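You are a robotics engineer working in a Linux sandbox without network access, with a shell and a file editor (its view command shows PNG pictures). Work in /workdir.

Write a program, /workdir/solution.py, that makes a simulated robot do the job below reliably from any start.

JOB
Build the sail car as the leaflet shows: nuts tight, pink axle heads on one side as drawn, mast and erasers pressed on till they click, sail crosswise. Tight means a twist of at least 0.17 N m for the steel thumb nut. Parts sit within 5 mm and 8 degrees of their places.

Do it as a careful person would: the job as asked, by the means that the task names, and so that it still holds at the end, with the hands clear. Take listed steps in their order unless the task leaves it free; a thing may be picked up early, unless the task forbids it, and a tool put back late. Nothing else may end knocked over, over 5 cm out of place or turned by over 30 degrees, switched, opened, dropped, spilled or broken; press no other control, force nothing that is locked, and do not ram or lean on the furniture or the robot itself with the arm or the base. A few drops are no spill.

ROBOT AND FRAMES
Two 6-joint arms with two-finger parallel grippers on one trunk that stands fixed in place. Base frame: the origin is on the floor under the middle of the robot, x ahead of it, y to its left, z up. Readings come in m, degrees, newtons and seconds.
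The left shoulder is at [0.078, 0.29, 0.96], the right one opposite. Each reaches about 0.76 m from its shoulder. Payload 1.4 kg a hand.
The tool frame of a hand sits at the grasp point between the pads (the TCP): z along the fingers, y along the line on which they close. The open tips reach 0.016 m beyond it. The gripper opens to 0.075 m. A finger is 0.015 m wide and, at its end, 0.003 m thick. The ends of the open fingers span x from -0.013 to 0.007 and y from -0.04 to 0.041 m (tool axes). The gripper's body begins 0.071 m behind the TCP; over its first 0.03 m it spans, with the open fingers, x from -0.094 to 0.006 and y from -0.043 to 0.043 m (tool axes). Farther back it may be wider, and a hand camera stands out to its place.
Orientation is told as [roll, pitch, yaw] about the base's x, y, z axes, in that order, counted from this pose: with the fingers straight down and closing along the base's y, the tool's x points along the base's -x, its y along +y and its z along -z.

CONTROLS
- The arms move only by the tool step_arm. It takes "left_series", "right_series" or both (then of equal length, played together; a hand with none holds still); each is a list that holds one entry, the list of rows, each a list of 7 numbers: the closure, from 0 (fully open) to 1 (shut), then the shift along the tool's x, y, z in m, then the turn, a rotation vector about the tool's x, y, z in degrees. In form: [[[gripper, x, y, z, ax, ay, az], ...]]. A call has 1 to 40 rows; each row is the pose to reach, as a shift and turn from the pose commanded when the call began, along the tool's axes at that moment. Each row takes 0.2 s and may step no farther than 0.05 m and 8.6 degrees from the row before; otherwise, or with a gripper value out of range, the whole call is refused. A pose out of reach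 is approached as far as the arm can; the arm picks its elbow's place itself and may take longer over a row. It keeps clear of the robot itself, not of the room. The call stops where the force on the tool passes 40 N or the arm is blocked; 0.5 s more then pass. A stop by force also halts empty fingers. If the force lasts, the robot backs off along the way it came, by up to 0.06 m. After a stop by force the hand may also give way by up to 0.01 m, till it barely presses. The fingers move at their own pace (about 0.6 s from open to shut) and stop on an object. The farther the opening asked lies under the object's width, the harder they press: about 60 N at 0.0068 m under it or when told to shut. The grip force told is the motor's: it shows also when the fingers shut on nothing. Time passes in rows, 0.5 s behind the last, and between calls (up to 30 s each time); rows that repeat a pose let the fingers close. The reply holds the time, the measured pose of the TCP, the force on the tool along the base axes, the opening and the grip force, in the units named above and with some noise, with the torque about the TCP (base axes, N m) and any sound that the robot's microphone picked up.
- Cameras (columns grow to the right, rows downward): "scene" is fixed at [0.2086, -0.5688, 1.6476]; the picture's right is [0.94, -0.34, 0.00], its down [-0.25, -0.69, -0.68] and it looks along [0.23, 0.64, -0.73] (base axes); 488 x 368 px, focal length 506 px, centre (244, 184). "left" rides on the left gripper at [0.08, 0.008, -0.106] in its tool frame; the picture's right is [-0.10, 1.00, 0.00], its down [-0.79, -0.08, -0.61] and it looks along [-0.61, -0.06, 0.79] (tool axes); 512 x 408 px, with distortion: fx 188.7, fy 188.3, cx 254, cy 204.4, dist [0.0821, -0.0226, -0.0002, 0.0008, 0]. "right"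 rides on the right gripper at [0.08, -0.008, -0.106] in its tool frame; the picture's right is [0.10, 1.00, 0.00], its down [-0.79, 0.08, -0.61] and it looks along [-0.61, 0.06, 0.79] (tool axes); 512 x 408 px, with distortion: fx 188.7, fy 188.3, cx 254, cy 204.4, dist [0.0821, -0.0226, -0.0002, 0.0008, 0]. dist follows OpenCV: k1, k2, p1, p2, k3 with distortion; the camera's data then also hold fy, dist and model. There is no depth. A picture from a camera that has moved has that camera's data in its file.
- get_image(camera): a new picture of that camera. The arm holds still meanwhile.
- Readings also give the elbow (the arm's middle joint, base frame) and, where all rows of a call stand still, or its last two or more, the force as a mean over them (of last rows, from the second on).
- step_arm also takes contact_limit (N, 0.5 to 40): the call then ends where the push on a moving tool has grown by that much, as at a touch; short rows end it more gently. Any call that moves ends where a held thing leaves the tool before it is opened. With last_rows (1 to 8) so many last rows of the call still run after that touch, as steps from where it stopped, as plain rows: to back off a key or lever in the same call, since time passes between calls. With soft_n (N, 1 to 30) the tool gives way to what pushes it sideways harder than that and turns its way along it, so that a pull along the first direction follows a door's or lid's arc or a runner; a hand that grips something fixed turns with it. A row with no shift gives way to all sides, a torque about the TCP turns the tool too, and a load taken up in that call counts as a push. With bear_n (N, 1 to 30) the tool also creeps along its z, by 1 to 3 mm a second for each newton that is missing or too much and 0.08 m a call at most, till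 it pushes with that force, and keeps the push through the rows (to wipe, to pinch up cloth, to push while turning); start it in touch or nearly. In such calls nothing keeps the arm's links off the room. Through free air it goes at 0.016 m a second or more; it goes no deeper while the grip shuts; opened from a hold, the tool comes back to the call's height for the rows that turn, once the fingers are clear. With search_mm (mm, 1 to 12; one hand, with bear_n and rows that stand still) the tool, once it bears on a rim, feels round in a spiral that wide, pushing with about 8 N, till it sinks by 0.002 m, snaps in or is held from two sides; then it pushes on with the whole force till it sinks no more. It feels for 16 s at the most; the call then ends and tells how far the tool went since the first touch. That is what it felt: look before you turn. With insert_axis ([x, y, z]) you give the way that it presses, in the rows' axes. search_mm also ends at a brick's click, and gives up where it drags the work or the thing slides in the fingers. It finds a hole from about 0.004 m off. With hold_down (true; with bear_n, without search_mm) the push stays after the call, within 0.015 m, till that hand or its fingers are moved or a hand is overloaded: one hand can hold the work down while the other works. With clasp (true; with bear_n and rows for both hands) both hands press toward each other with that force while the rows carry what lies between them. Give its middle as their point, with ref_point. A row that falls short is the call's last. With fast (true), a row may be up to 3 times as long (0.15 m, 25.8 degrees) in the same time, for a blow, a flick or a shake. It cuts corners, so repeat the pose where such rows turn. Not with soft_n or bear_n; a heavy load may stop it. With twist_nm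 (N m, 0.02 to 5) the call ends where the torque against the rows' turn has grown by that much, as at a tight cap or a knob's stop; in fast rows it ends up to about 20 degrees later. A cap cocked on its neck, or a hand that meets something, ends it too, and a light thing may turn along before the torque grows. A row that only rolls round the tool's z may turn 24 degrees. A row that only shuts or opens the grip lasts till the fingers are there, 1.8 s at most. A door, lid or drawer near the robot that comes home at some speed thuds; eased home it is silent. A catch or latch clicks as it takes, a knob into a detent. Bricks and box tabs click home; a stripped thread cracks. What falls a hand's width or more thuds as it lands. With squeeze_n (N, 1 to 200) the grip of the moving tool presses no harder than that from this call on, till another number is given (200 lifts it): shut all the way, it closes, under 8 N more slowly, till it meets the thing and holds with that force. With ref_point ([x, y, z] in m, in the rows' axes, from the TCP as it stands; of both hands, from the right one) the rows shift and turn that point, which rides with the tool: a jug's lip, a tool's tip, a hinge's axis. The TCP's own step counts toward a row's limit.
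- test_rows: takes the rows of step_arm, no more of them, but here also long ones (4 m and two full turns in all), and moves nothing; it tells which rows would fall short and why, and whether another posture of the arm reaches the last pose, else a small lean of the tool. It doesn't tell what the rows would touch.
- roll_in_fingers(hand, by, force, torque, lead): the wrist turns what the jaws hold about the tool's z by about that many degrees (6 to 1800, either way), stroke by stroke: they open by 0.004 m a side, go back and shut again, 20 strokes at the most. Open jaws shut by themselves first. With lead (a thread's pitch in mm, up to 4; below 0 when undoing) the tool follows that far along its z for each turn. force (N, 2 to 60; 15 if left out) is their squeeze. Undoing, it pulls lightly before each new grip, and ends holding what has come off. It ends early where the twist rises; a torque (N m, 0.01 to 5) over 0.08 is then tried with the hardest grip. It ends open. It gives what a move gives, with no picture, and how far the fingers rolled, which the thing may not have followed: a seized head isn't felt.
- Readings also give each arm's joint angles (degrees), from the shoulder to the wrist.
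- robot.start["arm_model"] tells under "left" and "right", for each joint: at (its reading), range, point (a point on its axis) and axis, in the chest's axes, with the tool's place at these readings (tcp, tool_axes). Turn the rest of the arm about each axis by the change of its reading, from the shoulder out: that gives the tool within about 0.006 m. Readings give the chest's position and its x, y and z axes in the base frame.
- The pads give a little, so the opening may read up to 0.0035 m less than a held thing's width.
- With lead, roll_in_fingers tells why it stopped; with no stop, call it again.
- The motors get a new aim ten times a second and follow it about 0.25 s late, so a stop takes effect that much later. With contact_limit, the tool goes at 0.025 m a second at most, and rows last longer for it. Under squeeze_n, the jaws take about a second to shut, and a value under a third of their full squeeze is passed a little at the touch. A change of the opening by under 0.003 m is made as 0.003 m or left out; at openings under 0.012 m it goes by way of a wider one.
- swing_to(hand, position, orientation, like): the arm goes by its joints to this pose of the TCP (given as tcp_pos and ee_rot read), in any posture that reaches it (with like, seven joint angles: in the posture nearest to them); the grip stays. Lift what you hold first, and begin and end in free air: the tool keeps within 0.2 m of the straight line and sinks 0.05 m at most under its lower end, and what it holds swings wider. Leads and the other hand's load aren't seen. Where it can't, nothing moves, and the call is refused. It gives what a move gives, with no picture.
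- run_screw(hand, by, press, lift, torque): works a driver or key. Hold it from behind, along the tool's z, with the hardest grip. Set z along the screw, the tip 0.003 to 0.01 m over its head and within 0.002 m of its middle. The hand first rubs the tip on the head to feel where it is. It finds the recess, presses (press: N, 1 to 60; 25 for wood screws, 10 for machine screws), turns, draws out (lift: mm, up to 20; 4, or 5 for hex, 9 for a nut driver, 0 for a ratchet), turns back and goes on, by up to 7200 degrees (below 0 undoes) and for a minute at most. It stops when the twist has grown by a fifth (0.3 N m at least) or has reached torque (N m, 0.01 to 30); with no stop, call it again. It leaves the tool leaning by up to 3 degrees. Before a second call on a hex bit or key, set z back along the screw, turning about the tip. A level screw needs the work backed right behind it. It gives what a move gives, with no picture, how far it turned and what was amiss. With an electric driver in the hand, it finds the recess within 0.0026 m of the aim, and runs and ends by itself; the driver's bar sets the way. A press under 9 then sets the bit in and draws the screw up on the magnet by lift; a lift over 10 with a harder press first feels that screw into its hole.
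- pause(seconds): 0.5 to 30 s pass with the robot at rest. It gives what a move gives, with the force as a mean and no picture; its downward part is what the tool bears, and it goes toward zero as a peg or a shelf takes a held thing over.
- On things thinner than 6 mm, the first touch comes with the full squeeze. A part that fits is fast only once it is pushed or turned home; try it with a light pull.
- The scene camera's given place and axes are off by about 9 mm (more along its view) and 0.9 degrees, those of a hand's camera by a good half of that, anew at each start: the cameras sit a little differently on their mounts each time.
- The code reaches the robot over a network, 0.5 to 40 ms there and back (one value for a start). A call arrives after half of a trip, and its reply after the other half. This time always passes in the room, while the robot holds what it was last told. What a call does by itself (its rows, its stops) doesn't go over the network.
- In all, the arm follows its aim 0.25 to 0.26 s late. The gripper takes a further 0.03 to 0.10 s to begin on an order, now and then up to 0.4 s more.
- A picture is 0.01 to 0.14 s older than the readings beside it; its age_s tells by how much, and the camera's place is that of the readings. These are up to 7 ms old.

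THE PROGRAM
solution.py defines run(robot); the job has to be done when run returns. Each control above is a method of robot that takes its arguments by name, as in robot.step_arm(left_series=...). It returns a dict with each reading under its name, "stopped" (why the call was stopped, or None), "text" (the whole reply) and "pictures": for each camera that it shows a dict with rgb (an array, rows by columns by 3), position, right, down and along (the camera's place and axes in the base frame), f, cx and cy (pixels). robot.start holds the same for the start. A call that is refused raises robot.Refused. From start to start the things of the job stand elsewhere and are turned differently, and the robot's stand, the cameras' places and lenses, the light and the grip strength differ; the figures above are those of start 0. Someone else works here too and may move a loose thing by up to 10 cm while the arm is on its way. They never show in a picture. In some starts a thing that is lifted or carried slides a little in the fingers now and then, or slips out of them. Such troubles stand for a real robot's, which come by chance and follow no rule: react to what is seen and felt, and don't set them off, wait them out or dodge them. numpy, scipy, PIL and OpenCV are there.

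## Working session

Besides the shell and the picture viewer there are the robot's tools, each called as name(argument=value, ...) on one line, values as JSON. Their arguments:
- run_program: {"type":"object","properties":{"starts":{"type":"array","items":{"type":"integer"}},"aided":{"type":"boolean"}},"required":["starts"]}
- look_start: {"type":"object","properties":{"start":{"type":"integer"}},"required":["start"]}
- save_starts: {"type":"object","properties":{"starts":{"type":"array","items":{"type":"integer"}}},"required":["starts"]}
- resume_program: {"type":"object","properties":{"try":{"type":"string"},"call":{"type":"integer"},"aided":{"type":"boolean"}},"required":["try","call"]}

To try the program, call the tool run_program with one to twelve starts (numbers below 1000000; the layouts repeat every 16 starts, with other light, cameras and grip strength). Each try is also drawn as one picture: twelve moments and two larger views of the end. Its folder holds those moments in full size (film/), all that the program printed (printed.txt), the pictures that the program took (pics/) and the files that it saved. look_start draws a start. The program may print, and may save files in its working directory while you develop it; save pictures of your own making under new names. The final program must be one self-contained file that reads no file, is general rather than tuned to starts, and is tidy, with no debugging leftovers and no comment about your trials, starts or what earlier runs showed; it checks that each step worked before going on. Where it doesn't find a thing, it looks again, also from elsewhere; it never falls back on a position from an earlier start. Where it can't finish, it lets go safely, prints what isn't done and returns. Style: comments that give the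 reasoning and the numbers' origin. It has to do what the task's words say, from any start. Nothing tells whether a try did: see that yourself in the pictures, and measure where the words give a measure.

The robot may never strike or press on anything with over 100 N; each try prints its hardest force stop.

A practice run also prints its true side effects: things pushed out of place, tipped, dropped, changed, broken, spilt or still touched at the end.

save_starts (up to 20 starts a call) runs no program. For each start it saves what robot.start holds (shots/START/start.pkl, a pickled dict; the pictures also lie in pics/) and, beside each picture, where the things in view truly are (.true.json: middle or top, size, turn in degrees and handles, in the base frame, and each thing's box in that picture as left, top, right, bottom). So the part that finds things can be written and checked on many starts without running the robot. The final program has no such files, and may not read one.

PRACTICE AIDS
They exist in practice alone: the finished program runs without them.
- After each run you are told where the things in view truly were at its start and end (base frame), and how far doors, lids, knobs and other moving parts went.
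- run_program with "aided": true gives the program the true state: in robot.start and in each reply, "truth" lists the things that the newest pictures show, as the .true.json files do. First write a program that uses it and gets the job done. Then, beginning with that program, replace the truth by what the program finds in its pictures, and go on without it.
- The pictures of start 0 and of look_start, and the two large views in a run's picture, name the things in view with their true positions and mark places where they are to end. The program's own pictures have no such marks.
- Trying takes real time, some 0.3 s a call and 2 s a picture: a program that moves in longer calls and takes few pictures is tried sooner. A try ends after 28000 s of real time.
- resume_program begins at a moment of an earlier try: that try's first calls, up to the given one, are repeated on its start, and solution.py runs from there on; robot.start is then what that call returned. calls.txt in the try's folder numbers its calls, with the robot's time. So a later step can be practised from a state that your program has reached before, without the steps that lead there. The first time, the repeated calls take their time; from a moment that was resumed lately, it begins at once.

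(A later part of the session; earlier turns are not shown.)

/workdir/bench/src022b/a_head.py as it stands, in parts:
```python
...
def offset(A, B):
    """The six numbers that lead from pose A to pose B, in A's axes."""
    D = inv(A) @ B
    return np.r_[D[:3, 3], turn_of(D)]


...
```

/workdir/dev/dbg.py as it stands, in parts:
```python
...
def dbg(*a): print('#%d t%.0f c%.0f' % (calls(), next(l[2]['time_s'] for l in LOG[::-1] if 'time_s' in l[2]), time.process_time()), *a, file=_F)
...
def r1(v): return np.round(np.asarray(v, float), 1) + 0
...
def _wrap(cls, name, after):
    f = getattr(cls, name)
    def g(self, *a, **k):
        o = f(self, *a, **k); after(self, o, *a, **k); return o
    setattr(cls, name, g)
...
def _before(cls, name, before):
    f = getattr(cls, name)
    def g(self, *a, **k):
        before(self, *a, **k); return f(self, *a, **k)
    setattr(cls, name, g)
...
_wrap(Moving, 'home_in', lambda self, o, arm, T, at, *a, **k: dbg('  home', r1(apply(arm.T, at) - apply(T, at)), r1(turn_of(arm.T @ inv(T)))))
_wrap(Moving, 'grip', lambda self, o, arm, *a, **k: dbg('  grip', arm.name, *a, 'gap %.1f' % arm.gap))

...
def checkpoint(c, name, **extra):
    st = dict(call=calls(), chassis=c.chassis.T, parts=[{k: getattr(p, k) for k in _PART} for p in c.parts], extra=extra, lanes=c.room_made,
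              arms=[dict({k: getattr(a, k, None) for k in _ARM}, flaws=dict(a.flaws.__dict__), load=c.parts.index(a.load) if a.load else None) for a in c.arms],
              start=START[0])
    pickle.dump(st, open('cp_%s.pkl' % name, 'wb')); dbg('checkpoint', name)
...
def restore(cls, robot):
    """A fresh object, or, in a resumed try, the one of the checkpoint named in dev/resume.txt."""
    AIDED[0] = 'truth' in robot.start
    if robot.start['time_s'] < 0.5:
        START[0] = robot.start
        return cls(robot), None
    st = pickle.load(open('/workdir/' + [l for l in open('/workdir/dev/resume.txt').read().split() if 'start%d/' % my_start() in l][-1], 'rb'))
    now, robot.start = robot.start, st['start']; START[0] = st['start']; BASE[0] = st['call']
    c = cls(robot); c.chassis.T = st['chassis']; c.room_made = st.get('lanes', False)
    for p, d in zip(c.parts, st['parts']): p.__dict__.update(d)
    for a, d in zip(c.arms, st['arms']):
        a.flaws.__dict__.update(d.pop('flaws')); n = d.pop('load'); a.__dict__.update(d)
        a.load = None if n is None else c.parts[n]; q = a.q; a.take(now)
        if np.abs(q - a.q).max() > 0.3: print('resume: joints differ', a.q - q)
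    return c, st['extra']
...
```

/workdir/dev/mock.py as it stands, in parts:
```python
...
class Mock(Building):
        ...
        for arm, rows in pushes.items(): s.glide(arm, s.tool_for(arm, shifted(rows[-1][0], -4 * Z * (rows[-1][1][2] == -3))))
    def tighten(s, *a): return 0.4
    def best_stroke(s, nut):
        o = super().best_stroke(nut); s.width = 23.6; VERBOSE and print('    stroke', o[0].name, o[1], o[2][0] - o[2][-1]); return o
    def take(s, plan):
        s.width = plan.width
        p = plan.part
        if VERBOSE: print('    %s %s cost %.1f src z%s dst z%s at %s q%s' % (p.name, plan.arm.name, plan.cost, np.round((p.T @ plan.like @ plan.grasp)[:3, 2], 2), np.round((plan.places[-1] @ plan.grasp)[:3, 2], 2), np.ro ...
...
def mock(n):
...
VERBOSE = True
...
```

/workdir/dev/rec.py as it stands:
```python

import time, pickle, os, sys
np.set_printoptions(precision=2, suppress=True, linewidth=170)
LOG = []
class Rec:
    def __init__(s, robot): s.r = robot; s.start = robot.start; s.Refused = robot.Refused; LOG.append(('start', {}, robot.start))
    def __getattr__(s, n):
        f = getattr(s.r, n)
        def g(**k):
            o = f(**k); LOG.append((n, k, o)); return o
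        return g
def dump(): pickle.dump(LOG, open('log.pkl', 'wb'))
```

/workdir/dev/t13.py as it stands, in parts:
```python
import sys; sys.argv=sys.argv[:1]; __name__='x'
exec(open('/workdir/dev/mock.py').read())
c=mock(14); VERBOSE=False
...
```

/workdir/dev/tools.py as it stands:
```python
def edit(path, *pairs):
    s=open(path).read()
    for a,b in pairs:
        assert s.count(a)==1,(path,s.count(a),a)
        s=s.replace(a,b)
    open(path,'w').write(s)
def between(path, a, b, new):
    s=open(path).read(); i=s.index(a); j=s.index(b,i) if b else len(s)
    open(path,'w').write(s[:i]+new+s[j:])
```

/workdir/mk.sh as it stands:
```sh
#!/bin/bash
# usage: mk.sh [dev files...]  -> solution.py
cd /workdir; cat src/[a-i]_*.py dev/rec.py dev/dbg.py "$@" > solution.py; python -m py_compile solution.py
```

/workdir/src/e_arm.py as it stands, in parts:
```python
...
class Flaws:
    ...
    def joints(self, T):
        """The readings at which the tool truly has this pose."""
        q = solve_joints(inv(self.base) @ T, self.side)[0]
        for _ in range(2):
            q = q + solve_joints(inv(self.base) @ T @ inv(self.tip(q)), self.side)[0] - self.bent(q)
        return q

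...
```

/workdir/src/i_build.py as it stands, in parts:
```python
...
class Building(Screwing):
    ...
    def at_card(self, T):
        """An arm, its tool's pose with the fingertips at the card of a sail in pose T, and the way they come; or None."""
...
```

```bash
cd /workdir && python - <<'EOF'
exec(open('/workdir/dev/tools.py').read())
edit('dev/mock.py', ("""    def tighten(s, *a): return 0.4
""", """    def tighten(s, *a): return 0.4
    def turn_sail(s, T):
        arm, tool, way = s.at_card(T); s.width = 0
        if VERBOSE: print('    turn', arm.name, round(offset(s.sail.T, T)[5]), np.round(tool[:3, 2], 2), np.round(arm.flaws.joints(tool)))
        super().turn_sail(T)
"""))
edit('dev/dbg.py', ("_wrap(Moving, 'grip'", """_before(Building, 'turn_sail', lambda self, T: dbg('TURN sail', r1(offset(self.sail.T, T)), self.at_card(T) and (self.at_card(T)[0].name, np.round(self.at_card(T)[1][:3, 2], 2))))
_wrap(Moving, 'grip'"""), ("lanes=c.room_made,", "lanes=c.room_made, squared=c.sail_squared,"), ("c.room_made = st.get('lanes', False)", "c.room_made = st.get('lanes', False); c.sail_squared = st.get('squared', False)"))
EOF
(timeout 280 python dev/mock.py "[16,17,20,21]" sail | cut -c1-170 > /tmp/m1.txt &  timeout 280 python dev/mock.py "[22,24,30]" sail | cut -c1-170 > /tmp/m2.txt; wait); cat /tmp/m1.txt /tmp/m2.txt
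```

```text
LAYOUT 16 0 (0.498, 0.095)
    turn right -30 [ 0.56 -0.32 -0.77] [ 19.  54.  68.  28. 119.  43.]
    sail right cost 3.1 src z[ 0.47  0.81 -0.34] dst z[ 0.54  0.77 -0.34] at [102.   0.  77.] q[ 31.  52.  73. -15.  67.  -7.] g [-0. -8. 73.]
  the sail cpu 1.5 sim 45
    turn left 35 [ 0.64  0.   -0.77] [ 24.  44.  71.  31. 105.  19.]
  the sail crosswise cpu 0.3 sim 15
total cpu 18 sim 664
LAYOUT 17 1 (0.498, 0.045)
    turn right -30 [ 0.56 -0.32 -0.77] [ 15.  50.  76.  19. 119.  38.]
    sail right cost 3.0 src z[ 0.45  0.78 -0.42] dst z[ 0.52  0.74 -0.42] at [102.   0.  77.] q[ 28.  48.  78. -11.  67. -11.] g [-0. -7. 66.]
  the sail cpu 1.5 sim 45
    turn left 35 [ 0.77  0.   -0.64] [ 32.  44.  77.  13. 116.  17.]
  the sail crosswise cpu 0.4 sim 16
total cpu 36 sim 659
LAYOUT 20 4 (0.498, -0.005)
    turn right 50 [ 0.41  0.49 -0.77] [ -5.  54.  68.  31.  58. -49.]
    sail right cost 2.4 src z[ 0.66 -0.56 -0.5 ] dst z[ 0.5   0.71 -0.5 ] at [102.  -0.  77.] q[ 22.  45.  79.  -1.  62. -18.] g [-0. -7. 67.]
  the sail cpu 1.9 sim 44
    turn right 35 [ 0.77  0.   -0.64] [ 35.  49.  67.  18. 116.  24.]
  the sail crosswise cpu 0.4 sim 12
total cpu 55 sim 675
LAYOUT 21 5 (0.448, 0.045)
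    sail right cost 4.3 src z[ 0.13  0.75 -0.64] dst z[ 0.54  0.54 -0.64] at [103.  -0.  77.] q[ 34.  42.  77.   9.  81. -10.] g [-1. -6. 68.]
  the sail cpu 1.2 sim 33
    turn left 35 [ 0.64  0.   -0.77] [ 32.  40.  77.  26. 108.  29.]
  the sail crosswise cpu 0.3 sim 16
total cpu 75 sim 660
LAYOUT 22 6 (0.448, 0.095)
    sail right cost 5.9 src z[ 0.15  0.85 -0.5 ] dst z[ 0.61  0.61 -0.5 ] at [102.  -0.  77.] q[38. 43. 81. -3. 86. -2.] g [-1. -7. 74.]
  the sail cpu 1.4 sim 36
    turn left 35 [ 0.64  0.   -0.77] [ 26.  34.  87.  20. 103.  20.]
  the sail crosswise cpu 0.3 sim 15
total cpu 24 sim 658
LAYOUT 24 8 (0.448, -0.005)
    sail right cost 5.0 src z[ 0.13  0.75 -0.64] dst z[ 0.54  0.54 -0.64] at [103.  -0.  77.] q[ 28.  36.  85.   8.  77. -12.] g [-1. -6. 75.]
  the sail cpu 1.1 sim 31
    turn right 35 [ 0.64  0.   -0.77] [ 37.  45.  67.  32. 112.  29.]
  the sail crosswise cpu 0.3 sim 12
total cpu 44 sim 633
LAYOUT 30 14 (0.448, 0.145)
    sail left cost 5.5 src z[ 0.16 -0.89 -0.42] dst z[ 0.64 -0.64 -0.42] at [102.   0.  77.] q[  8.  25. 117. -17.  57. -18.] g [ 1. -7. 73.]
  the sail cpu 1.3 sim 31
    turn left 145 [ 0.64  0.   -0.77] [ 21.  30.  96.  21. 103.  16.]
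  the sail crosswise cpu 0.5 sim 12
total cpu 63 sim 611
```

```bash
cd /workdir && sed -i "s/^JOBS = .*/JOBS = {80: ['mast', 'sail'], 84: ['mast', 'sail']}/" dev/full.py && ./mk.sh dev/full.py && cat dev/show.sh
```

```text
#!/bin/bash
# usage: show.sh run_start from-pattern lines [width]
awk -v p="$2" '$0 ~ p {f=1} f' /workdir/runs/$1/dbg.txt | sed -E 's/ x\[[^]]*\]//g; s/^(#[0-9]+) t[0-9]+ c[0-9]+ /\1 /; s/  +/ /g; s/\[ /[/g; s/ lag.*//; s/ n[0-9]+//g' | head -$3 | cut -c1-${4:-200}
```

run_program(starts=[80,84], aided=true)

```text
start 80: the program ran to its end; ended at 193 s after 115 calls; force stops 0; side effects: none; picture: runs/024_start80/film.png
truly, at the start (base frame, m): yellow axle pencil middle [0.378, 0.335, 0.768], turned -13.0 degrees; blue car wheel middle [0.498, 0.285, 0.776], turned 0.0 degrees; blue car wheel middle [0.473, -0.095, 0.776], turned 0.0 degrees; yellow axle pencil middle [0.618, 0.335, 0.768], turned -13.0 degrees; blue car wheel middle [0.498, 0.365, 0.776], turned 0.0 degrees; blue car wheel middle [0.473, -0.175, 0.776], turned 0.0 degrees; green car deck middle [0.383, -0.16, 0.763], turned 0.0 degrees; striped card sail middle [0.618, -0.18, 0.788], turned -90.0 degrees; white hub eraser middle [0.548, -0.095, 0.759], turned 90.0 degrees; white hub eraser middle [0.548, -0.175, 0.759], turned 90.0 degrees; steel thumb nut middle [0.357, 0.118, 0.758], turned -87.0 degrees; steel thumb nut middle [0.339, 0.057, 0.752], turned 176.0 degrees; purple mast pencil middle [0.618, -0.075, 0.832], turned -90.0 degrees; orange mast eraser middle [0.483, 0.02, 0.759], turned 169.0 degrees; car chassis middle [0.515, 0.095, 0.784], turned -90.0 degrees; sail car kit board middle [0.498, 0.095, 0.759], turned -90.0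 degrees
truly, at the end (base frame, m): yellow axle pencil middle [0.378, 0.335, 0.768], turned -13.0 degrees; blue car wheel middle [0.498, 0.285, 0.776], turned 0.0 degrees; blue car wheel middle [0.473, -0.095, 0.776], turned 0.0 degrees; yellow axle pencil middle [0.618, 0.335, 0.768], turned -13.0 degrees; blue car wheel middle [0.498, 0.365, 0.776], turned 0.0 degrees; blue car wheel middle [0.473, -0.175, 0.776], turned 0.0 degrees; green car deck middle [0.383, -0.16, 0.763], turned 0.0 degrees; striped card sail middle [0.602, 0.096, 0.866], turned -90.0 degrees; white hub eraser middle [0.548, -0.095, 0.759], turned 90.0 degrees; white hub eraser middle [0.548, -0.175, 0.759], turned 90.0 degrees; steel thumb nut middle [0.357, 0.118, 0.758], turned -87.0 degrees; steel thumb nut middle [0.339, 0.057, 0.751], turned 176.0 degrees; purple mast pencil middle [0.601, 0.097, 0.849], turned -119.0 degrees; orange mast eraser middle [0.601, 0.097, 0.923], turned -138.0 degrees; car chassis middle [0.515, 0.095, 0.784], turned -89.0 degrees; sail car kit board middle [0.498, 0.095, 0.759], turned -90.0 degrees
The sail car is built.

start 84: the program ran to its end; ended at 210 s after 114 calls; force stops 0; side effects: none; picture: runs/024_start84/film.png
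truly, at the start (base frame, m): yellow axle pencil middle [0.378, 0.235, 0.768], turned -12.0 degrees; blue car wheel middle [0.498, 0.185, 0.776], turned 0.0 degrees; blue car wheel middle [0.473, -0.195, 0.776], turned 0.0 degrees; yellow axle pencil middle [0.618, 0.235, 0.768], turned -12.0 degrees; blue car wheel middle [0.498, 0.265, 0.776], turned 0.0 degrees; blue car wheel middle [0.473, -0.275, 0.776], turned 0.0 degrees; green car deck middle [0.383, -0.26, 0.763], turned 0.0 degrees; striped card sail middle [0.618, -0.28, 0.788], turned -90.0 degrees; white hub eraser middle [0.548, -0.195, 0.759], turned 90.0 degrees; white hub eraser middle [0.548, -0.275, 0.759], turned 90.0 degrees; steel thumb nut middle [0.378, 0.034, 0.758], turned 76.0 degrees; steel thumb nut middle [0.373, -0.12, 0.758], turned 90.0 degrees; purple mast pencil middle [0.618, -0.175, 0.832], turned -90.0 degrees; orange mast eraser middle [0.419, -0.083, 0.759], turned 159.0 degrees; car chassis middle [0.516, -0.005, 0.784], turned -90.0 degrees; sail car kit board middle [0.498, -0.005, 0.759], turned -90.0 degrees
truly, at the end (base frame, m): yellow axle pencil middle [0.378, 0.235, 0.768], turned -13.0 degrees; blue car wheel middle [0.498, 0.185, 0.776], turned 0.0 degrees; blue car wheel middle [0.473, -0.195, 0.776], turned 0.0 degrees; yellow axle pencil middle [0.618, 0.235, 0.768], turned -13.0 degrees; blue car wheel middle [0.498, 0.265, 0.776], turned 0.0 degrees; blue car wheel middle [0.473, -0.275, 0.776], turned 0.0 degrees; green car deck middle [0.383, -0.26, 0.763], turned 0.0 degrees; striped card sail middle [0.602, -0.006, 0.866], turned -90.0 degrees; white hub eraser middle [0.548, -0.195, 0.759], turned 90.0 degrees; white hub eraser middle [0.548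, -0.275, 0.759], turned 90.0 degrees; steel thumb nut middle [0.378, 0.034, 0.758], turned 76.0 degrees; steel thumb nut middle [0.373, -0.12, 0.758], turned 90.0 degrees; purple mast pencil middle [0.601, -0.005, 0.849], turned -90.0 degrees; orange mast eraser middle [0.601, -0.005, 0.923], turned -117.0 degrees; car chassis middle [0.516, -0.005, 0.784], turned -90.0 degrees; sail car kit board middle [0.498, -0.005, 0.759], turned -90.0 degrees
The sail car is built.
```

```bash
cd /workdir && dev/show.sh 024_start84 "STEP 14" 75 170; sed -i "s/^JOBS = .*/JOBS = {}/" dev/full.py && ./mk.sh dev/full.py; cp solution.py bench/sol025.py
```

```text
#39 === STEP 14 the sail go 0
#39 TURN sail [0. 0. 0. 0. 0. -50.] ('right', array([0.41, -0.49, -0.77]))
#41 L9 r 0.70 | sail 0.82/0.82 t0.65 p[119.9 -275.1 0.1] z[0. 0. 1.] E[0 0 1]
#43 grip right 66 gap 66.2
#47 home [-1. -1. -2.5] [-0.1 0.3 0.2]
#49 L10 r 0.70 | sail 0.92/0.92 t0.84 p[120.8 -274.5 0.2] z[-0.01 0. 1. ] E[0 -1 1]
#49 TAKE sail right cost 2.6 z src [0.69 0.59 -0.42] dst [0.52 0.74 -0.43] at [102.5 -0.1 77.4] g [0. -7.4 66.2] q [22. 45. 83. -7. 61. -15.]
#51 L11 r 0.80 | sail 0.86/0.86 t0.67 p[120.7 -274.7 0.3] z[0. 0. 1.] E[0 -1 1]
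#52 home [0.2 0. 0.3] [0.2 0. -0.1]
#55 home [0.3 0.6 0.5] [0.1 -0.1 0. ]
#56 grip right 0 10 gap 14.6
#59 L12 r 0.82 | sail 0.93/0.00 t0.04 p[104.8 0.7 192.8] z[0. 0.01 1. ] E[-1 0 0] | mast 0.93/0.93 t0.80 p[102.3 -0.3 17.3] z[0.01 0. 1. ] E[0 0 0]
#59 L13 r 0.82 | sail 0.76/0.00 t0.04 p[105. 0.8 192.6] z[0. 0.01 1. ] E[-1 0 0]
#59 !!! NoWay no place from which the left hand sees it watch<check_hold<bring<fit_sail<attempt<go
#60 home [0.2 -0.4 0.5] [0. 0.1 -0.2]
#61 short r 95.3 [-0.2 0.3 95.3] [-0.1 0.1 0. ]
#61 short r 95.3 [-0.2 0.3 95.3] [-0.1 0.1 0. ]
#62 short r 81.3 [1.3 0.3 81.3] [0. -0.1 0. ]
#63 short r 67.0 [0.9 0.2 67. ] [-0.1 -0.1 0. ]
#64 short r 52.5 [-0.1 0.3 52.5] [0. -0.1 0.1]
#65 short r 38.4 [0.3 -0.3 38.4] [0. -0.2 0. ]
#66 short r 23.2 [-0.2 0.3 23.2] [0. -0.1 0.1]
#67 short r 9.1 [0. -0.2 9.1] [0. -0.2 0. ]
#68 short r -0.2 [0.6 0.1 -0.2] [0. -0.3 0. ]
#69 TRUTH sail [104 1 115] y-125.0 t1 | board [0 0 8] y-90.0 t0
#70 grip right 32.5 gap 32.5
#72 L14 r 0.78 | sail 0.59/0.59 t0.90 p[103.2 0. 77.6] z[0.01 -0.01 1. ] E[1 0 0]
#72 L15 r 0.77 | sail 0.65/0.00 t0.89 p[103.2 0. 77.6] z[0.01 -0.01 1. ] E[1 0 0]
#73 TRUTH sail [103 0 115] y-125.0 t0
#73 checkpoint 14
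#73 === STEP 15 the sail crosswise go 0
#76 L16 l 0.73
#76 hunt wheel True 0.81 [0.2 269.8 25.5] [0. 1. -0.] False
#78 L17 l 0.66
#78 hunt wheel True 0.68 [0.4 270.1 25.5] [-0. 1. 0.] False
#78 TURN sail [-0.5 -0.3 -0.2 -0.5 -0.4 34.8] ('right', array([0.76, -0. , -0.65]))
#81 L18 r 0.88 | sail 0.94/0.94 t0.87 p[103.1 0.4 77.4] z[0.01 0. 1. ] E[1 0 0]
#83 grip right 66 gap 65.4
#84 home [-0.3 -0.6 0.3] [0.1 0.1 -0.2]
#86 L19 r 0.87 | sail 0.95/0.95 t0.93 p[103.6 -0.7 77.6] z[0.01 0. 1. ] E[0 0 0]
#87 TRUTH sail [104 -1 115] y-90.0 t0
#87 checkpoint 15
#87 === STEP 16 the mast eraser go 0
#87 TAKE mast eraser right cost 16.3 z src [0.41 -0.32 -0.85] dst [0.29 0.81 -0.51] at [103.1 0.3 152.3] g [-13.2 0. 20.7] q [19. 51. 59. 24. 49. -31.]
#89 L20 r 0.83 | mast eraser 0.82/0.82 t0.96 p[-61.7 -85.1 8.3] z[-0.93 0.36 0. ] E[0 0 0]
#90 home [-0.4 -0.2 0.1] [-0.1 0.3 -0.2]
#92 home [0.2 0.7 -0.1] [0.1 0. 0.3]
#93 grip right 0 12 gap 13.8
#96 L21 r 0.79 | mast eraser 0.50/0.50 t0.49 p[102.1 2.7 192.1] z[0. 0. 1.] E[-1 -1 1] | mast 0.92/0.92 t0.83 p[102.3 -0.3 17.3] z[0.01 0. 1. ] E[0 0 0]
#96 L22 r 0.79 | mast eraser 0.67/0.00 t0.49 p[102.2 2.7 192.1] z[0. 0. 1.] E[-1 -1 1]
#98 home [0.3 -0.4 0.7] [0. -0.1 0.2]
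#99 short r 20.4 [-0.3 0.6 20.4] [0. 0.2 -0.1]
#99 short r 20.4 [-0.3 0.6 20.4] [0. 0.2 -0.1]
#100 short r 12.8 [-0.1 -0.1 12.8] [-0.1 -0.1 0.1]
#101 short r 6.7 [-0.3 -0.1 6.7] [0. -0.2 0.1]
#102 short r 2.9 [0.4 0.6 2.9] [0.3 -0.5 0.2]
#103 short r 2.6 [0.4 0.7 2.6] [0.3 -0.5 0.2]
#104 short r 1.9 [0. 1.1 1.9] [0.3 -0.2 -0.1]
#105 TRUTH pencil [104 1 98] y-90.0 t0 | eraser [104 1 173] y-117.0 t1
#106 grip right 0 35.0 gap 15.7
#106 short r 1.9 [0.2 0.6 1.8] [0.2 -0.1 0.1]
#107 said ['heard: snap']
#107 pressed True
#108 TRUTH pencil [104 0 98] y-90.0 t0 | eraser [104 1 172] y-117.0 t1
#110 grip right 34.5 gap 34.6
#112 L23 r 0.84 | mast eraser 0.79/0.79 t0.94 p[103.5 0.1 153.7] z[0. 0.01 1. ] E[1 0 0] | sail 0.88/0.88 t0.90 p[104.1 -1. 77.3] z[0. 0. 1.] E[0 0 0]
#113 TRUTH pencil [103 0 98] y-90.0 t0 | eraser [103 0 172] y-117.0 t0 | chassis [18 0 33] y-90.0 t0
#113 checkpoint 16
#114 END
```

run_program(starts=[81,82,83,85,86,88,91,93,94,95,96,100], aided=true)

```text
start 81: the program ran to its end; ended at 1006 s after 617 calls; force stops 0; side effects: none; picture: runs/025_start81/film.png
truly, at the start (base frame, m): yellow axle pencil middle [0.378, 0.285, 0.768], turned -12.0 degrees; blue car wheel middle [0.498, 0.235, 0.776], turned 0.0 degrees; blue car wheel middle [0.473, -0.145, 0.776], turned 0.0 degrees; yellow axle pencil middle [0.618, 0.285, 0.768], turned -12.0 degrees; blue car wheel middle [0.498, 0.315, 0.776], turned 0.0 degrees; blue car wheel middle [0.473, -0.225, 0.776], turned 0.0 degrees; green car deck middle [0.383, -0.21, 0.763], turned 0.0 degrees; striped card sail middle [0.618, -0.23, 0.788], turned -90.0 degrees; white hub eraser middle [0.548, -0.145, 0.759], turned 90.0 degrees; white hub eraser middle [0.548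, -0.225, 0.759], turned 90.0 degrees; steel thumb nut middle [0.373, 0.15, 0.758], turned 90.0 degrees; steel thumb nut middle [0.375, 0.105, 0.758], turned -62.0 degrees; purple mast pencil middle [0.618, -0.125, 0.832], turned -90.0 degrees; orange mast eraser middle [0.538, 0.12, 0.759], turned -24.0 degrees; car chassis middle [0.515, 0.045, 0.784], turned -90.0 degrees; sail car kit board middle [0.498, 0.045, 0.759], turned -90.0 degrees
truly, at the end (base frame, m): blue car wheel middle [0.556, 0.092, 0.776], turned 0.0 degrees; blue car wheel middle [0.555, -0.001, 0.776], turned 0.0 degrees; blue car wheel middle [0.44, 0.091, 0.776], turned 180.0 degrees; blue car wheel middle [0.44, -0.002, 0.776], turned -1.0 degrees; green car deck middle [0.499, 0.045, 0.787], turned -89.0 degrees; striped card sail middle [0.602, 0.045, 0.866], turned -94.0 degrees; white hub eraser middle [0.555, -0.034, 0.777], turned 0.0 degrees; white hub eraser middle [0.44, -0.033, 0.777], turned 0.0 degrees; steel thumb nut middle [0.526, 0.045, 0.798], turned 59.0 degrees; steel thumb nut middle [0.47, 0.045, 0.798], turned -20.0 degrees; purple mast pencil middle [0.601, 0.046, 0.849], turned -142.0 degrees; orange mast eraser middle [0.601, 0.046, 0.923], turned 100.0 degrees; car chassis middle [0.515, 0.045, 0.784], turned -90.0 degrees; sail car kit board middle [0.498, 0.045, 0.759], turned -90.0 degrees
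The sail car is built.

start 82: the program ran to its end; ended at 997 s after 602 calls; force stops 0; side effects: none; picture: runs/025_start82/film.png
truly, at the start (base frame, m): yellow axle pencil middle [0.378, 0.335, 0.768], turned -13.0 degrees; blue car wheel middle [0.498, 0.285, 0.776], turned 0.0 degrees; blue car wheel middle [0.473, -0.095, 0.776], turned 0.0 degrees; yellow axle pencil middle [0.618, 0.335, 0.768], turned -13.0 degrees; blue car wheel middle [0.498, 0.365, 0.776], turned 0.0 degrees; blue car wheel middle [0.473, -0.175, 0.776], turned 0.0 degrees; green car deck middle [0.383, -0.16, 0.763], turned 0.0 degrees; striped card sail middle [0.618, -0.18, 0.788], turned -90.0 degrees; white hub eraser middle [0.548, -0.095, 0.759], turned 90.0 degrees; white hub eraser middle [0.548, -0.175, 0.759], turned 90.0 degrees; steel thumb nut middle [0.36, 0.063, 0.758], turned 178.0 degrees; steel thumb nut middle [0.338, 0.017, 0.75], turned -29.0 degrees; purple mast pencil middle [0.618, -0.075, 0.832], turned -90.0 degrees; orange mast eraser middle [0.551, 0.016, 0.759], turned 65.0 degrees; car chassis middle [0.515, 0.095, 0.784], turned -90.0 degrees; sail car kit board middle [0.498, 0.095, 0.759], turned -90.0 degrees
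truly, at the end (base frame, m): blue car wheel middle [0.556, 0.142, 0.776], turned 14.0 degrees; blue car wheel middle [0.556, 0.048, 0.776], turned 6.0 degrees; blue car wheel middle [0.44, 0.141, 0.776], turned -180.0 degrees; blue car wheel middle [0.441, 0.047, 0.776], turned 0.0 degrees; green car deck middle [0.499, 0.096, 0.787], turned 90.0 degrees; striped card sail middle [0.602, 0.096, 0.866], turned -92.0 degrees; white hub eraser middle [0.556, 0.018, 0.777], turned 0.0 degrees; white hub eraser middle [0.441, 0.015, 0.777], turned 0.0 degrees; steel thumb nut middle [0.47, 0.095, 0.798], turned 96.0 degrees; steel thumb nut middle [0.526, 0.096, 0.798], turned 54.0 degrees; purple mast pencil middle [0.601, 0.096, 0.849], turned -130.0 degrees; orange mast eraser middle [0.601, 0.096, 0.923], turned -161.0 degrees; car chassis middle [0.516, 0.096, 0.784], turned -90.0 degrees; sail car kit board middle [0.498, 0.095, 0.759], turned -90.0 degrees
At the front hub eraser: the hub eraser is not between the pads.
The sail car is built.

start 83: the program ran to its end; ended at 1030 s after 622 calls; force stops 0; side effects: none; picture: runs/025_start83/film.png
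truly, at the start (base frame, m): yellow axle pencil middle [0.378, 0.335, 0.768], turned -13.0 degrees; blue car wheel middle [0.498, 0.285, 0.776], turned 0.0 degrees; blue car wheel middle [0.473, -0.095, 0.776], turned 0.0 degrees; yellow axle pencil middle [0.618, 0.335, 0.768], turned -13.0 degrees; blue car wheel middle [0.498, 0.365, 0.776], turned 0.0 degrees; blue car wheel middle [0.473, -0.175, 0.776], turned 0.0 degrees; green car deck middle [0.383, -0.16, 0.763], turned 0.0 degrees; striped card sail middle [0.618, -0.18, 0.788], turned -90.0 degrees; white hub eraser middle [0.548, -0.095, 0.759], turned 90.0 degrees; white hub eraser middle [0.548, -0.175, 0.759], turned 90.0 degrees; steel thumb nut middle [0.369, 0.095, 0.758], turned -169.0 degrees; steel thumb nut middle [0.377, 0.154, 0.758], turned 43.0 degrees; purple mast pencil middle [0.618, -0.075, 0.832], turned -90.0 degrees; orange mast eraser middle [0.548, -0.017, 0.759], turned -29.0 degrees
truly, at the end (base frame, m): blue car wheel middle [0.556, 0.142, 0.776], turned 11.0 degrees; blue car wheel middle [0.556, 0.048, 0.776], turned 0.0 degrees; blue car wheel middle [0.44, 0.142, 0.776], turned -179.0 degrees; blue car wheel middle [0.441, 0.047, 0.776], turned 1.0 degrees; green car deck middle [0.499, 0.094, 0.787], turned 90.0 degrees; striped card sail middle [0.602, 0.095, 0.866], turned -93.0 degrees; white hub eraser middle [0.556, 0.015, 0.777], turned 0.0 degrees; white hub eraser middle [0.442, 0.015, 0.777], turned 1.0 degrees; steel thumb nut middle [0.471, 0.095, 0.798], turned -75.0 degrees; steel thumb nut middle [0.527, 0.095, 0.798], turned 42.0 degrees; purple mast pencil middle [0.602, 0.095, 0.849], turned -131.0 degrees; orange mast eraser middle [0.602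, 0.095, 0.923], turned 108.0 degrees; car chassis middle [0.516, 0.095, 0.784], turned -90.0 degrees; sail car kit board middle [0.498, 0.095, 0.759], turned -90.0 degrees
The sail car is built.

start 85: the program ran to its end; ended at 233 s after 111 calls; force stops 0; side effects: none; picture: runs/025_start85/film.png
truly, at the start (base frame, m): yellow axle pencil middle [0.328, 0.285, 0.768], turned -13.0 degrees; blue car wheel middle [0.448, 0.235, 0.776], turned 0.0 degrees; blue car wheel middle [0.423, -0.145, 0.776], turned 0.0 degrees; yellow axle pencil middle [0.568, 0.285, 0.768], turned -13.0 degrees; blue car wheel middle [0.448, 0.315, 0.776], turned 0.0 degrees; blue car wheel middle [0.423, -0.225, 0.776], turned 0.0 degrees; green car deck middle [0.333, -0.21, 0.763], turned 0.0 degrees; striped card sail middle [0.568, -0.23, 0.788], turned -90.0 degrees; white hub eraser middle [0.498, -0.145, 0.759], turned 90.0 degrees; white hub eraser middle [0.498, -0.225, 0.759], turned 90.0 degrees; steel thumb nut middle [0.289, 0.142, 0.751], turned -139.0 degrees; steel thumb nut middle [0.303, -0.071, 0.758], turned -99.0 degrees; purple mast pencil middle [0.568, -0.125, 0.832], turned -90.0 degrees; orange mast eraser middle [0.361, -0.028, 0.759], turned 3.0 degrees; car chassis middle [0.465, 0.045, 0.784], turned -90.0 degrees; sail car kit board middle [0.448, 0.045, 0.759], turned -90.0 degrees
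truly, at the end (base frame, m): yellow axle pencil middle [0.328, 0.285, 0.768], turned -13.0 degrees; blue car wheel middle [0.448, 0.235, 0.776], turned 0.0 degrees; blue car wheel middle [0.423, -0.145, 0.776], turned 0.0 degrees; yellow axle pencil middle [0.568, 0.285, 0.768], turned -13.0 degrees; blue car wheel middle [0.423, -0.225, 0.776], turned 0.0 degrees; green car deck middle [0.448, 0.046, 0.787], turned -91.0 degrees; striped card sail middle [0.568, -0.23, 0.788], turned -90.0 degrees; white hub eraser middle [0.498, -0.145, 0.759], turned 90.0 degrees; white hub eraser middle [0.498, -0.225, 0.759], turned 90.0 degrees; steel thumb nut middle [0.289, 0.142, 0.751], turned -139.0 degrees; steel thumb nut middle [0.42, 0.046, 0.798], turned 123.0 degrees; purple mast pencil middle [0.568, -0.125, 0.832], turned -90.0 degrees; orange mast eraser middle [0.361, -0.028, 0.759], turned 3.0 degrees; car chassis middle [0.466, 0.045, 0.784], turned -91.0 degrees; sail car kit board middle [0.448, 0.045, 0.759], turned -90.0 degrees
At the rear nut: the nut is no longer where it was.
At the front nut: no way to take the nut to its place.
At the front nut: no way to take the nut to its place.
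At the front nut: no way to take the nut to its place.
At the front nut: no way to take the nut to its place.
At the front nut: no way to take the nut to its place.
At the front nut: no way to take the nut to its place.
Not done: the front nut, making room, the left front wheel, the left rear wheel, the right front wheel, the right rear wheel, the rear axle, the front axle, the rear hub eraser, the front hub eraser, the mast, the sail, the sail crosswise, the mast eraser.

start 86: the program ran to its end; ended at 1040 s after 646 calls; force stops 0; side effects: none; picture: runs/025_start86/film.png
truly, at the start (base frame, m): yellow axle pencil middle [0.328, 0.335, 0.768], turned -13.0 degrees; blue car wheel middle [0.448, 0.285, 0.776], turned 0.0 degrees; blue car wheel middle [0.423, -0.095, 0.776], turned 0.0 degrees; yellow axle pencil middle [0.568, 0.335, 0.768], turned -13.0 degrees; blue car wheel middle [0.448, 0.365, 0.776], turned 0.0 degrees; blue car wheel middle [0.423, -0.175, 0.776], turned 0.0 degrees; green car deck middle [0.333, -0.16, 0.763], turned 0.0 degrees; striped card sail middle [0.568, -0.18, 0.788], turned -90.0 degrees; white hub eraser middle [0.498, -0.095, 0.759], turned 90.0 degrees; white hub eraser middle [0.498, -0.175, 0.759], turned 90.0 degrees; steel thumb nut middle [0.317, 0.128, 0.758], turned 128.0 degrees; steel thumb nut middle [0.289, 0.064, 0.749], turned 180.0 degrees; purple mast pencil middle [0.568, -0.075, 0.832], turned -90.0 degrees; orange mast eraser middle [0.523, 0.215, 0.759], turned 20.0 degrees; car chassis middle [0.465, 0.095, 0.784], turned -90.0 degrees; sail car kit board middle [0.448, 0.095, 0.759], turned -90.0 degrees
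truly, at the end (base frame, m): yellow axle pencil middle [0.391, 0.089, 0.777], turned -1.0 degrees; blue car wheel middle [0.506, 0.141, 0.776], turned 0.0 degrees; blue car wheel middle [0.505, 0.047, 0.776], turned 0.0 degrees; yellow axle pencil middle [0.506, 0.089, 0.777], turned 0.0 degrees; blue car wheel middle [0.392, 0.142, 0.777], turned -1.0 degrees; blue car wheel middle [0.39, 0.047, 0.776], turned 0.0 degrees; green car deck middle [0.449, 0.095, 0.787], turned 89.0 degrees; striped card sail middle [0.552, 0.094, 0.866], turned -94.0 degrees; white hub eraser middle [0.505, 0.017, 0.777], turned 0.0 degrees; white hub eraser middle [0.389, 0.017, 0.777], turned -1.0 degrees; steel thumb nut middle [0.42, 0.095, 0.798], turned 106.0 degrees; steel thumb nut middle [0.476, 0.095, 0.798], turned 3.0 degrees; purple mast pencil middle [0.551, 0.094, 0.849], turned -39.0 degrees; orange mast eraser middle [0.551, 0.094, 0.923], turned 119.0 degrees; car chassis middle [0.466, 0.095, 0.784], turned -90.0 degrees; sail car kit board middle [0.448, 0.095, 0.759], turned -90.0 degrees
At the left rear wheel: the wheel does not go down into its frame.
At the left rear wheel: the wheel does not go down into its frame.
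The sail car is built.

start 88: the program ran to its end; ended at 875 s after 531 calls; force stops 0; side effects: none; picture: runs/025_start88/film.png
truly, at the start (base frame, m): yellow axle pencil middle [0.328, 0.235, 0.768], turned -12.0 degrees; blue car wheel middle [0.448, 0.185, 0.776], turned 0.0 degrees; blue car wheel middle [0.423, -0.195, 0.776], turned 0.0 degrees; yellow axle pencil middle [0.568, 0.235, 0.768], turned -12.0 degrees; blue car wheel middle [0.448, 0.265, 0.776], turned 0.0 degrees; blue car wheel middle [0.423, -0.275, 0.776], turned 0.0 degrees; green car deck middle [0.333, -0.26, 0.763], turned 0.0 degrees; striped card sail middle [0.568, -0.28, 0.788], turned -90.0 degrees; white hub eraser middle [0.498, -0.195, 0.759], turned 90.0 degrees; white hub eraser middle [0.498, -0.275, 0.759], turned 90.0 degrees; steel thumb nut middle [0.303, 0.077, 0.758], turned 132.0 degrees; steel thumb nut middle [0.323, -0.12, 0.758], turned 90.0 degrees; purple mast pencil middle [0.568, -0.175, 0.832], turned -90.0 degrees; orange mast eraser middle [0.546, 0.074, 0.759], turned 158.0 degrees; car chassis middle [0.466, -0.005, 0.784], turned -90.0 degrees; sail car kit board middle [0.448, -0.005, 0.759], turned -90.0 degrees
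truly, at the end (base frame, m): yellow axle pencil middle [0.39, -0.009, 0.777], turned -1.0 degrees; blue car wheel middle [0.506, 0.041, 0.776], turned 0.0 degrees; blue car wheel middle [0.505, -0.052, 0.776], turned -1.0 degrees; yellow axle pencil middle [0.505, -0.013, 0.777], turned 62.0 degrees; blue car wheel middle [0.39, 0.041, 0.776], turned -1.0 degrees; blue car wheel middle [0.389, -0.052, 0.776], turned 179.0 degrees; green car deck middle [0.447, -0.005, 0.787], turned -90.0 degrees; striped card sail middle [0.552, -0.006, 0.866], turned -91.0 degrees; white hub eraser middle [0.505, -0.085, 0.777], turned 0.0 degrees; white hub eraser middle [0.389, -0.082, 0.777], turned 178.0 degrees; steel thumb nut middle [0.42, -0.005, 0.798], turned -29.0 degrees; steel thumb nut middle [0.476, -0.005, 0.798], turned 81.0 degrees; purple mast pencil middle [0.551, -0.006, 0.849], turned -71.0 degrees; orange mast eraser middle [0.551, -0.006, 0.923], turned 169.0 degrees; car chassis middle [0.465, -0.005, 0.784], turned -90.0 degrees; sail car kit board middle [0.448, -0.005, 0.759], turned -90.0 degrees
The sail car is built.

start 91: the program ran to its end; ended at 976 s after 604 calls; force stops 0; side effects: none; picture: runs/025_start91/film.png
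truly, at the start (base frame, m): yellow axle pencil middle [0.378, 0.235, 0.768], turned -12.0 degrees; blue car wheel middle [0.498, 0.185, 0.776], turned 0.0 degrees; blue car wheel middle [0.473, -0.195, 0.776], turned 0.0 degrees; yellow axle pencil middle [0.618, 0.235, 0.768], turned -12.0 degrees; blue car wheel middle [0.498, 0.265, 0.776], turned 0.0 degrees; blue car wheel middle [0.473, -0.275, 0.776], turned 0.0 degrees; green car deck middle [0.383, -0.26, 0.763], turned 0.0 degrees; striped card sail middle [0.618, -0.28, 0.788], turned -90.0 degrees; white hub eraser middle [0.548, -0.195, 0.759], turned 90.0 degrees; white hub eraser middle [0.548, -0.275, 0.759], turned 90.0 degrees; steel thumb nut middle [0.362, 0.02, 0.758], turned -104.0 degrees; steel thumb nut middle [0.373, -0.12, 0.758], turned 90.0 degrees; purple mast pencil middle [0.618, -0.175, 0.832], turned -90.0 degrees; orange mast eraser middle [0.521, -0.07, 0.759], turned -7.0 degrees; car chassis middle [0.516, -0.005, 0.784], turned -90.0 degrees; sail car kit board middle [0.498, -0.005, 0.759], turned -90.0 degrees
truly, at the end (base frame, m): yellow axle pencil middle [0.44, -0.011, 0.777], turned -1.0 degrees; blue car wheel middle [0.557, 0.041, 0.776], turned -1.0 degrees; blue car wheel middle [0.555, -0.052, 0.776], turned -1.0 degrees; yellow axle pencil middle [0.556, -0.012, 0.777], turned 179.0 degrees; blue car wheel middle [0.441, 0.042, 0.776], turned -1.0 degrees; blue car wheel middle [0.439, -0.051, 0.776], turned 180.0 degrees; green car deck middle [0.497, -0.004, 0.787], turned -90.0 degrees; striped card sail middle [0.602, -0.006, 0.866], turned -91.0 degrees; white hub eraser middle [0.555, -0.085, 0.777], turned -1.0 degrees; white hub eraser middle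 [0.439, -0.084, 0.777], turned 179.0 degrees; steel thumb nut middle [0.47, -0.004, 0.798], turned -143.0 degrees; steel thumb nut middle [0.526, -0.005, 0.798], turned 96.0 degrees; purple mast pencil middle [0.601, -0.006, 0.849], turned -51.0 degrees; orange mast eraser middle [0.601, -0.006, 0.923], turned -101.0 degrees; car chassis middle [0.516, -0.005, 0.784], turned -91.0 degrees; sail car kit board middle [0.498, -0.005, 0.759], turned -90.0 degrees
At the front axle: something holds the right hand up.
The sail car is built.

start 93: the program ran to its end; ended at 1120 s after 665 calls; force stops 0; side effects: none; picture: runs/025_start93/film.png
truly, at the start (base frame, m): yellow axle pencil middle [0.328, 0.335, 0.768], turned -13.0 degrees; blue car wheel middle [0.448, 0.285, 0.776], turned 0.0 degrees; blue car wheel middle [0.423, -0.095, 0.776], turned 0.0 degrees; yellow axle pencil middle [0.568, 0.335, 0.768], turned -13.0 degrees; blue car wheel middle [0.448, 0.365, 0.776], turned 0.0 degrees; blue car wheel middle [0.423, -0.175, 0.776], turned 0.0 degrees; green car deck middle [0.333, -0.16, 0.763], turned 0.0 degrees; striped card sail middle [0.568, -0.18, 0.788], turned -90.0 degrees; white hub eraser middle [0.498, -0.095, 0.759], turned 90.0 degrees; white hub eraser middle [0.498, -0.175, 0.759], turned 90.0 degrees; steel thumb nut middle [0.301, 0.022, 0.758], turned -169.0 degrees; steel thumb nut middle [0.267, 0.119, 0.747], turned -119.0 degrees; purple mast pencil middle [0.568, -0.075, 0.832], turned -90.0 degrees; orange mast eraser middle [0.611, 0.068, 0.754], turned 14.0 degrees; car chassis middle [0.465, 0.095, 0.784], turned -90.0 degrees; sail car kit board middle [0.448, 0.095, 0.759], turned -90.0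 degrees
truly, at the end (base frame, m): yellow axle pencil middle [0.39, 0.089, 0.777], turned 1.0 degrees; blue car wheel middle [0.506, 0.141, 0.776], turned 0.0 degrees; blue car wheel middle [0.506, 0.048, 0.777], turned -98.0 degrees; yellow axle pencil middle [0.506, 0.087, 0.777], turned 180.0 degrees; blue car wheel middle [0.39, 0.142, 0.776], turned 1.0 degrees; blue car wheel middle [0.391, 0.047, 0.776], turned 0.0 degrees; green car deck middle [0.449, 0.095, 0.787], turned 89.0 degrees; striped card sail middle [0.552, 0.094, 0.866], turned -91.0 degrees; white hub eraser middle [0.506, 0.015, 0.777], turned 0.0 degrees; white hub eraser middle [0.391, 0.016, 0.777], turned -180.0 degrees; steel thumb nut middle [0.42, 0.095, 0.798], turned 151.0 degrees; steel thumb nut middle [0.476, 0.094, 0.798], turned 16.0 degrees; purple mast pencil middle [0.551, 0.094, 0.849], turned -39.0 degrees; orange mast eraser middle [0.551, 0.094, 0.923], turned -96.0 degrees; car chassis middle [0.466, 0.095, 0.784], turned -90.0 degrees; sail car kit board middle [0.448, 0.095, 0.759], turned -90.0 degrees
The sail car is built.

start 94: the program ran to its end; ended at 935 s after 551 calls; force stops 0; side effects: none; picture: runs/025_start94/film.png
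truly, at the start (base frame, m): yellow axle pencil middle [0.328, 0.385, 0.768], turned -13.0 degrees; blue car wheel middle [0.448, 0.335, 0.776], turned 0.0 degrees; blue car wheel middle [0.423, -0.045, 0.776], turned 0.0 degrees; yellow axle pencil middle [0.568, 0.385, 0.768], turned -13.0 degrees; blue car wheel middle [0.448, 0.415, 0.776], turned 0.0 degrees; blue car wheel middle [0.423, -0.125, 0.776], turned 0.0 degrees; green car deck middle [0.333, -0.11, 0.763], turned 0.0 degrees; striped card sail middle [0.568, -0.13, 0.788], turned -90.0 degrees; white hub eraser middle [0.498, -0.045, 0.759], turned 90.0 degrees; white hub eraser middle [0.498, -0.125, 0.759], turned 90.0 degrees; steel thumb nut middle [0.289, 0.176, 0.751], turned -90.0 degrees; steel thumb nut middle [0.325, 0.085, 0.758], turned 7.0 degrees; purple mast pencil middle [0.568, -0.025, 0.832], turned -90.0 degrees; orange mast eraser middle [0.333, 0.141, 0.759], turned 121.0 degrees; car chassis middle [0.465, 0.145, 0.784], turned -90.0 degrees; sail car kit board middle [0.448, 0.145, 0.759], turned -90.0 degrees
truly, at the end (base frame, m): yellow axle pencil middle [0.39, 0.139, 0.777], turned 0.0 degrees; blue car wheel middle [0.507, 0.191, 0.776], turned 4.0 degrees; blue car wheel middle [0.506, 0.098, 0.776], turned 22.0 degrees; yellow axle pencil middle [0.506, 0.138, 0.777], turned 5.0 degrees; blue car wheel middle [0.39, 0.192, 0.776], turned -39.0 degrees; blue car wheel middle [0.39, 0.098, 0.776], turned 0.0 degrees; green car deck middle [0.448, 0.146, 0.787], turned 89.0 degrees; striped card sail middle [0.552, 0.144, 0.866], turned -91.0 degrees; white hub eraser middle [0.506, 0.065, 0.777], turned 0.0 degrees; white hub eraser middle [0.39, 0.066, 0.777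], turned 0.0 degrees; steel thumb nut middle [0.476, 0.145, 0.798], turned 105.0 degrees; steel thumb nut middle [0.42, 0.146, 0.798], turned 0.0 degrees; purple mast pencil middle [0.551, 0.144, 0.849], turned -81.0 degrees; orange mast eraser middle [0.551, 0.144, 0.923], turned 99.0 degrees; car chassis middle [0.466, 0.145, 0.784], turned -91.0 degrees; sail car kit board middle [0.448, 0.145, 0.759], turned -90.0 degrees
The sail car is built.

start 95: the program ran to its end; ended at 950 s after 560 calls; force stops 0; side effects: none; picture: runs/025_start95/film.png
truly, at the start (base frame, m): yellow axle pencil middle [0.328, 0.335, 0.768], turned -13.0 degrees; blue car wheel middle [0.448, 0.285, 0.776], turned 0.0 degrees; blue car wheel middle [0.423, -0.095, 0.776], turned 0.0 degrees; yellow axle pencil middle [0.568, 0.335, 0.768], turned -13.0 degrees; blue car wheel middle [0.448, 0.365, 0.776], turned 0.0 degrees; blue car wheel middle [0.423, -0.175, 0.776], turned 0.0 degrees; green car deck middle [0.333, -0.16, 0.763], turned 0.0 degrees; striped card sail middle [0.568, -0.18, 0.788], turned -90.0 degrees; white hub eraser middle [0.498, -0.095, 0.759], turned 90.0 degrees; white hub eraser middle [0.498, -0.175, 0.759], turned 90.0 degrees; steel thumb nut middle [0.316, 0.146, 0.758], turned -75.0 degrees; steel thumb nut middle [0.317, 0.081, 0.758], turned -175.0 degrees; purple mast pencil middle [0.568, -0.075, 0.832], turned -90.0 degrees; orange mast eraser middle [0.563, 0.154, 0.759], turned 73.0 degrees; car chassis middle [0.465, 0.095, 0.784], turned -90.0 degrees; sail car kit board middle [0.448, 0.095, 0.759], turned -90.0 degrees
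truly, at the end (base frame, m): yellow axle pencil middle [0.39, 0.087, 0.777], turned 1.0 degrees; blue car wheel middle [0.505, 0.142, 0.776], turned -39.0 degrees; blue car wheel middle [0.507, 0.048, 0.777], turned -179.0 degrees; blue car wheel middle [0.389, 0.141, 0.776], turned 0.0 degrees; blue car wheel middle [0.39, 0.047, 0.776], turned 1.0 degrees; green car deck middle [0.448, 0.096, 0.787], turned 91.0 degrees; striped card sail middle [0.552, 0.096, 0.866], turned -90.0 degrees; white hub eraser middle [0.508, 0.016, 0.777], turned 1.0 degrees; white hub eraser middle [0.39, 0.015, 0.777], turned 1.0 degrees; steel thumb nut middle [0.42, 0.095, 0.798], turned -98.0 degrees; steel thumb nut middle [0.476, 0.095, 0.798], turned 114.0 degrees; purple mast pencil middle [0.551, 0.096, 0.849], turned -41.0 degrees; orange mast eraser middle [0.551, 0.096, 0.923], turned 123.0 degrees; car chassis middle [0.466, 0.095, 0.784], turned -89.0 degrees; sail car kit board middle [0.448, 0.095, 0.759], turned -90.0 degrees
At the rear nut: the nut is no longer where it was.
The sail car is built.

start 96: the program ran to its end; ended at 1094 s after 658 calls; force stops 0; side effects: none; picture: runs/025_start96/film.png
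truly, at the start (base frame, m): yellow axle pencil middle [0.378, 0.335, 0.768], turned -13.0 degrees; blue car wheel middle [0.498, 0.285, 0.776], turned 0.0 degrees; blue car wheel middle [0.473, -0.095, 0.776], turned 0.0 degrees; yellow axle pencil middle [0.618, 0.335, 0.768], turned -13.0 degrees; blue car wheel middle [0.498, 0.365, 0.776], turned 0.0 degrees; blue car wheel middle [0.473, -0.175, 0.776], turned 0.0 degrees; green car deck middle [0.383, -0.16, 0.763], turned 0.0 degrees; striped card sail middle [0.618, -0.18, 0.788], turned -90.0 degrees; white hub eraser middle [0.548, -0.095, 0.759], turned 90.0 degrees; white hub eraser middle [0.548, -0.175, 0.759], turned 90.0 degrees; steel thumb nut middle [0.357, 0.118, 0.758], turned -87.0 degrees; steel thumb nut middle [0.339, 0.057, 0.752], turned 176.0 degrees; purple mast pencil middle [0.618, -0.075, 0.832], turned -90.0 degrees; orange mast eraser middle [0.483, 0.02, 0.759], turned 169.0 degrees; car chassis middle [0.515, 0.095, 0.784], turned -90.0 degrees; sail car kit board middle [0.498, 0.095, 0.759], turned -90.0 degrees
truly, at the end (base frame, m): yellow axle pencil middle [0.44, 0.088, 0.777], turned 0.0 degrees; blue car wheel middle [0.557, 0.142, 0.776], turned -1.0 degrees; blue car wheel middle [0.556, 0.048, 0.776], turned 179.0 degrees; yellow axle pencil middle [0.556, 0.089, 0.777], turned 179.0 degrees; blue car wheel middle [0.44, 0.142, 0.776], turned 0.0 degrees; blue car wheel middle [0.44, 0.048, 0.776], turned 1.0 degrees; green car deck middle [0.499, 0.096, 0.787], turned 90.0 degrees; striped card sail middle [0.602, 0.095, 0.866], turned -92.0 degrees; white hub eraser middle [0.555, 0.016, 0.777], turned -1.0 degrees; white hub eraser middle [0.44, 0.016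, 0.777], turned -180.0 degrees; steel thumb nut middle [0.47, 0.096, 0.798], turned -168.0 degrees; steel thumb nut middle [0.526, 0.096, 0.798], turned -156.0 degrees; purple mast pencil middle [0.601, 0.096, 0.849], turned -40.0 degrees; orange mast eraser middle [0.601, 0.096, 0.923], turned 119.0 degrees; car chassis middle [0.516, 0.096, 0.784], turned -90.0 degrees; sail car kit board middle [0.498, 0.095, 0.759], turned -90.0 degrees
The sail car is built.

start 100: the program ran to its end; ended at 1158 s after 678 calls; force stops 0; side effects: none; picture: runs/025_start100/film.png
truly, at the start (base frame, m): yellow axle pencil middle [0.378, 0.235, 0.768], turned -12.0 degrees; blue car wheel middle [0.498, 0.185, 0.776], turned 0.0 degrees; blue car wheel middle [0.473, -0.195, 0.776], turned 0.0 degrees; yellow axle pencil middle [0.618, 0.235, 0.768], turned -12.0 degrees; blue car wheel middle [0.498, 0.265, 0.776], turned 0.0 degrees; blue car wheel middle [0.473, -0.275, 0.776], turned 0.0 degrees; green car deck middle [0.383, -0.26, 0.763], turned 0.0 degrees; striped card sail middle [0.618, -0.28, 0.788], turned -90.0 degrees; white hub eraser middle [0.548, -0.195, 0.759], turned 90.0 degrees; white hub eraser middle [0.548, -0.275, 0.759], turned 90.0 degrees; steel thumb nut middle [0.378, 0.034, 0.758], turned 76.0 degrees; steel thumb nut middle [0.373, -0.12, 0.758], turned 90.0 degrees; purple mast pencil middle [0.618, -0.175, 0.832], turned -90.0 degrees; orange mast eraser middle [0.419, -0.083, 0.759], turned 159.0 degrees; car chassis middle [0.516, -0.005, 0.784], turned -90.0 degrees; sail car kit board middle [0.498, -0.005, 0.759], turned -90.0 degrees
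truly, at the end (base frame, m): yellow axle pencil middle [0.44, -0.012, 0.777], turned -1.0 degrees; blue car wheel middle [0.556, 0.043, 0.776], turned 0.0 degrees; blue car wheel middle [0.556, -0.053, 0.776], turned 0.0 degrees; yellow axle pencil middle [0.556, -0.006, 0.777], turned 0.0 degrees; blue car wheel middle [0.441, 0.042, 0.777], turned -1.0 degrees; blue car wheel middle [0.44, -0.051, 0.777], turned -176.0 degrees; green car deck middle [0.498, -0.005, 0.787], turned -90.0 degrees; striped card sail middle [0.618, -0.28, 0.788], turned -90.0 degrees; white hub eraser middle [0.548, -0.195, 0.759], turned 90.0 degrees; white hub eraser middle [0.44, -0.084, 0.775], turned 8.0 degrees; steel thumb nut middle [0.47, -0.005, 0.798], turned 62.0 degrees; steel thumb nut middle [0.526, -0.005, 0.798], turned 71.0 degrees; purple mast pencil middle [0.618, -0.175, 0.832], turned -90.0 degrees; orange mast eraser middle [0.391, -0.094, 0.759], turned 120.0 degrees; car chassis middle [0.516, -0.005, 0.784], turned -90.0 degrees; sail car kit board middle [0.498, -0.005, 0.759], turned -90.0 degrees
Not done: the rear hub eraser, the front hub eraser, the mast, the sail, the sail crosswise, the mast eraser.
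```

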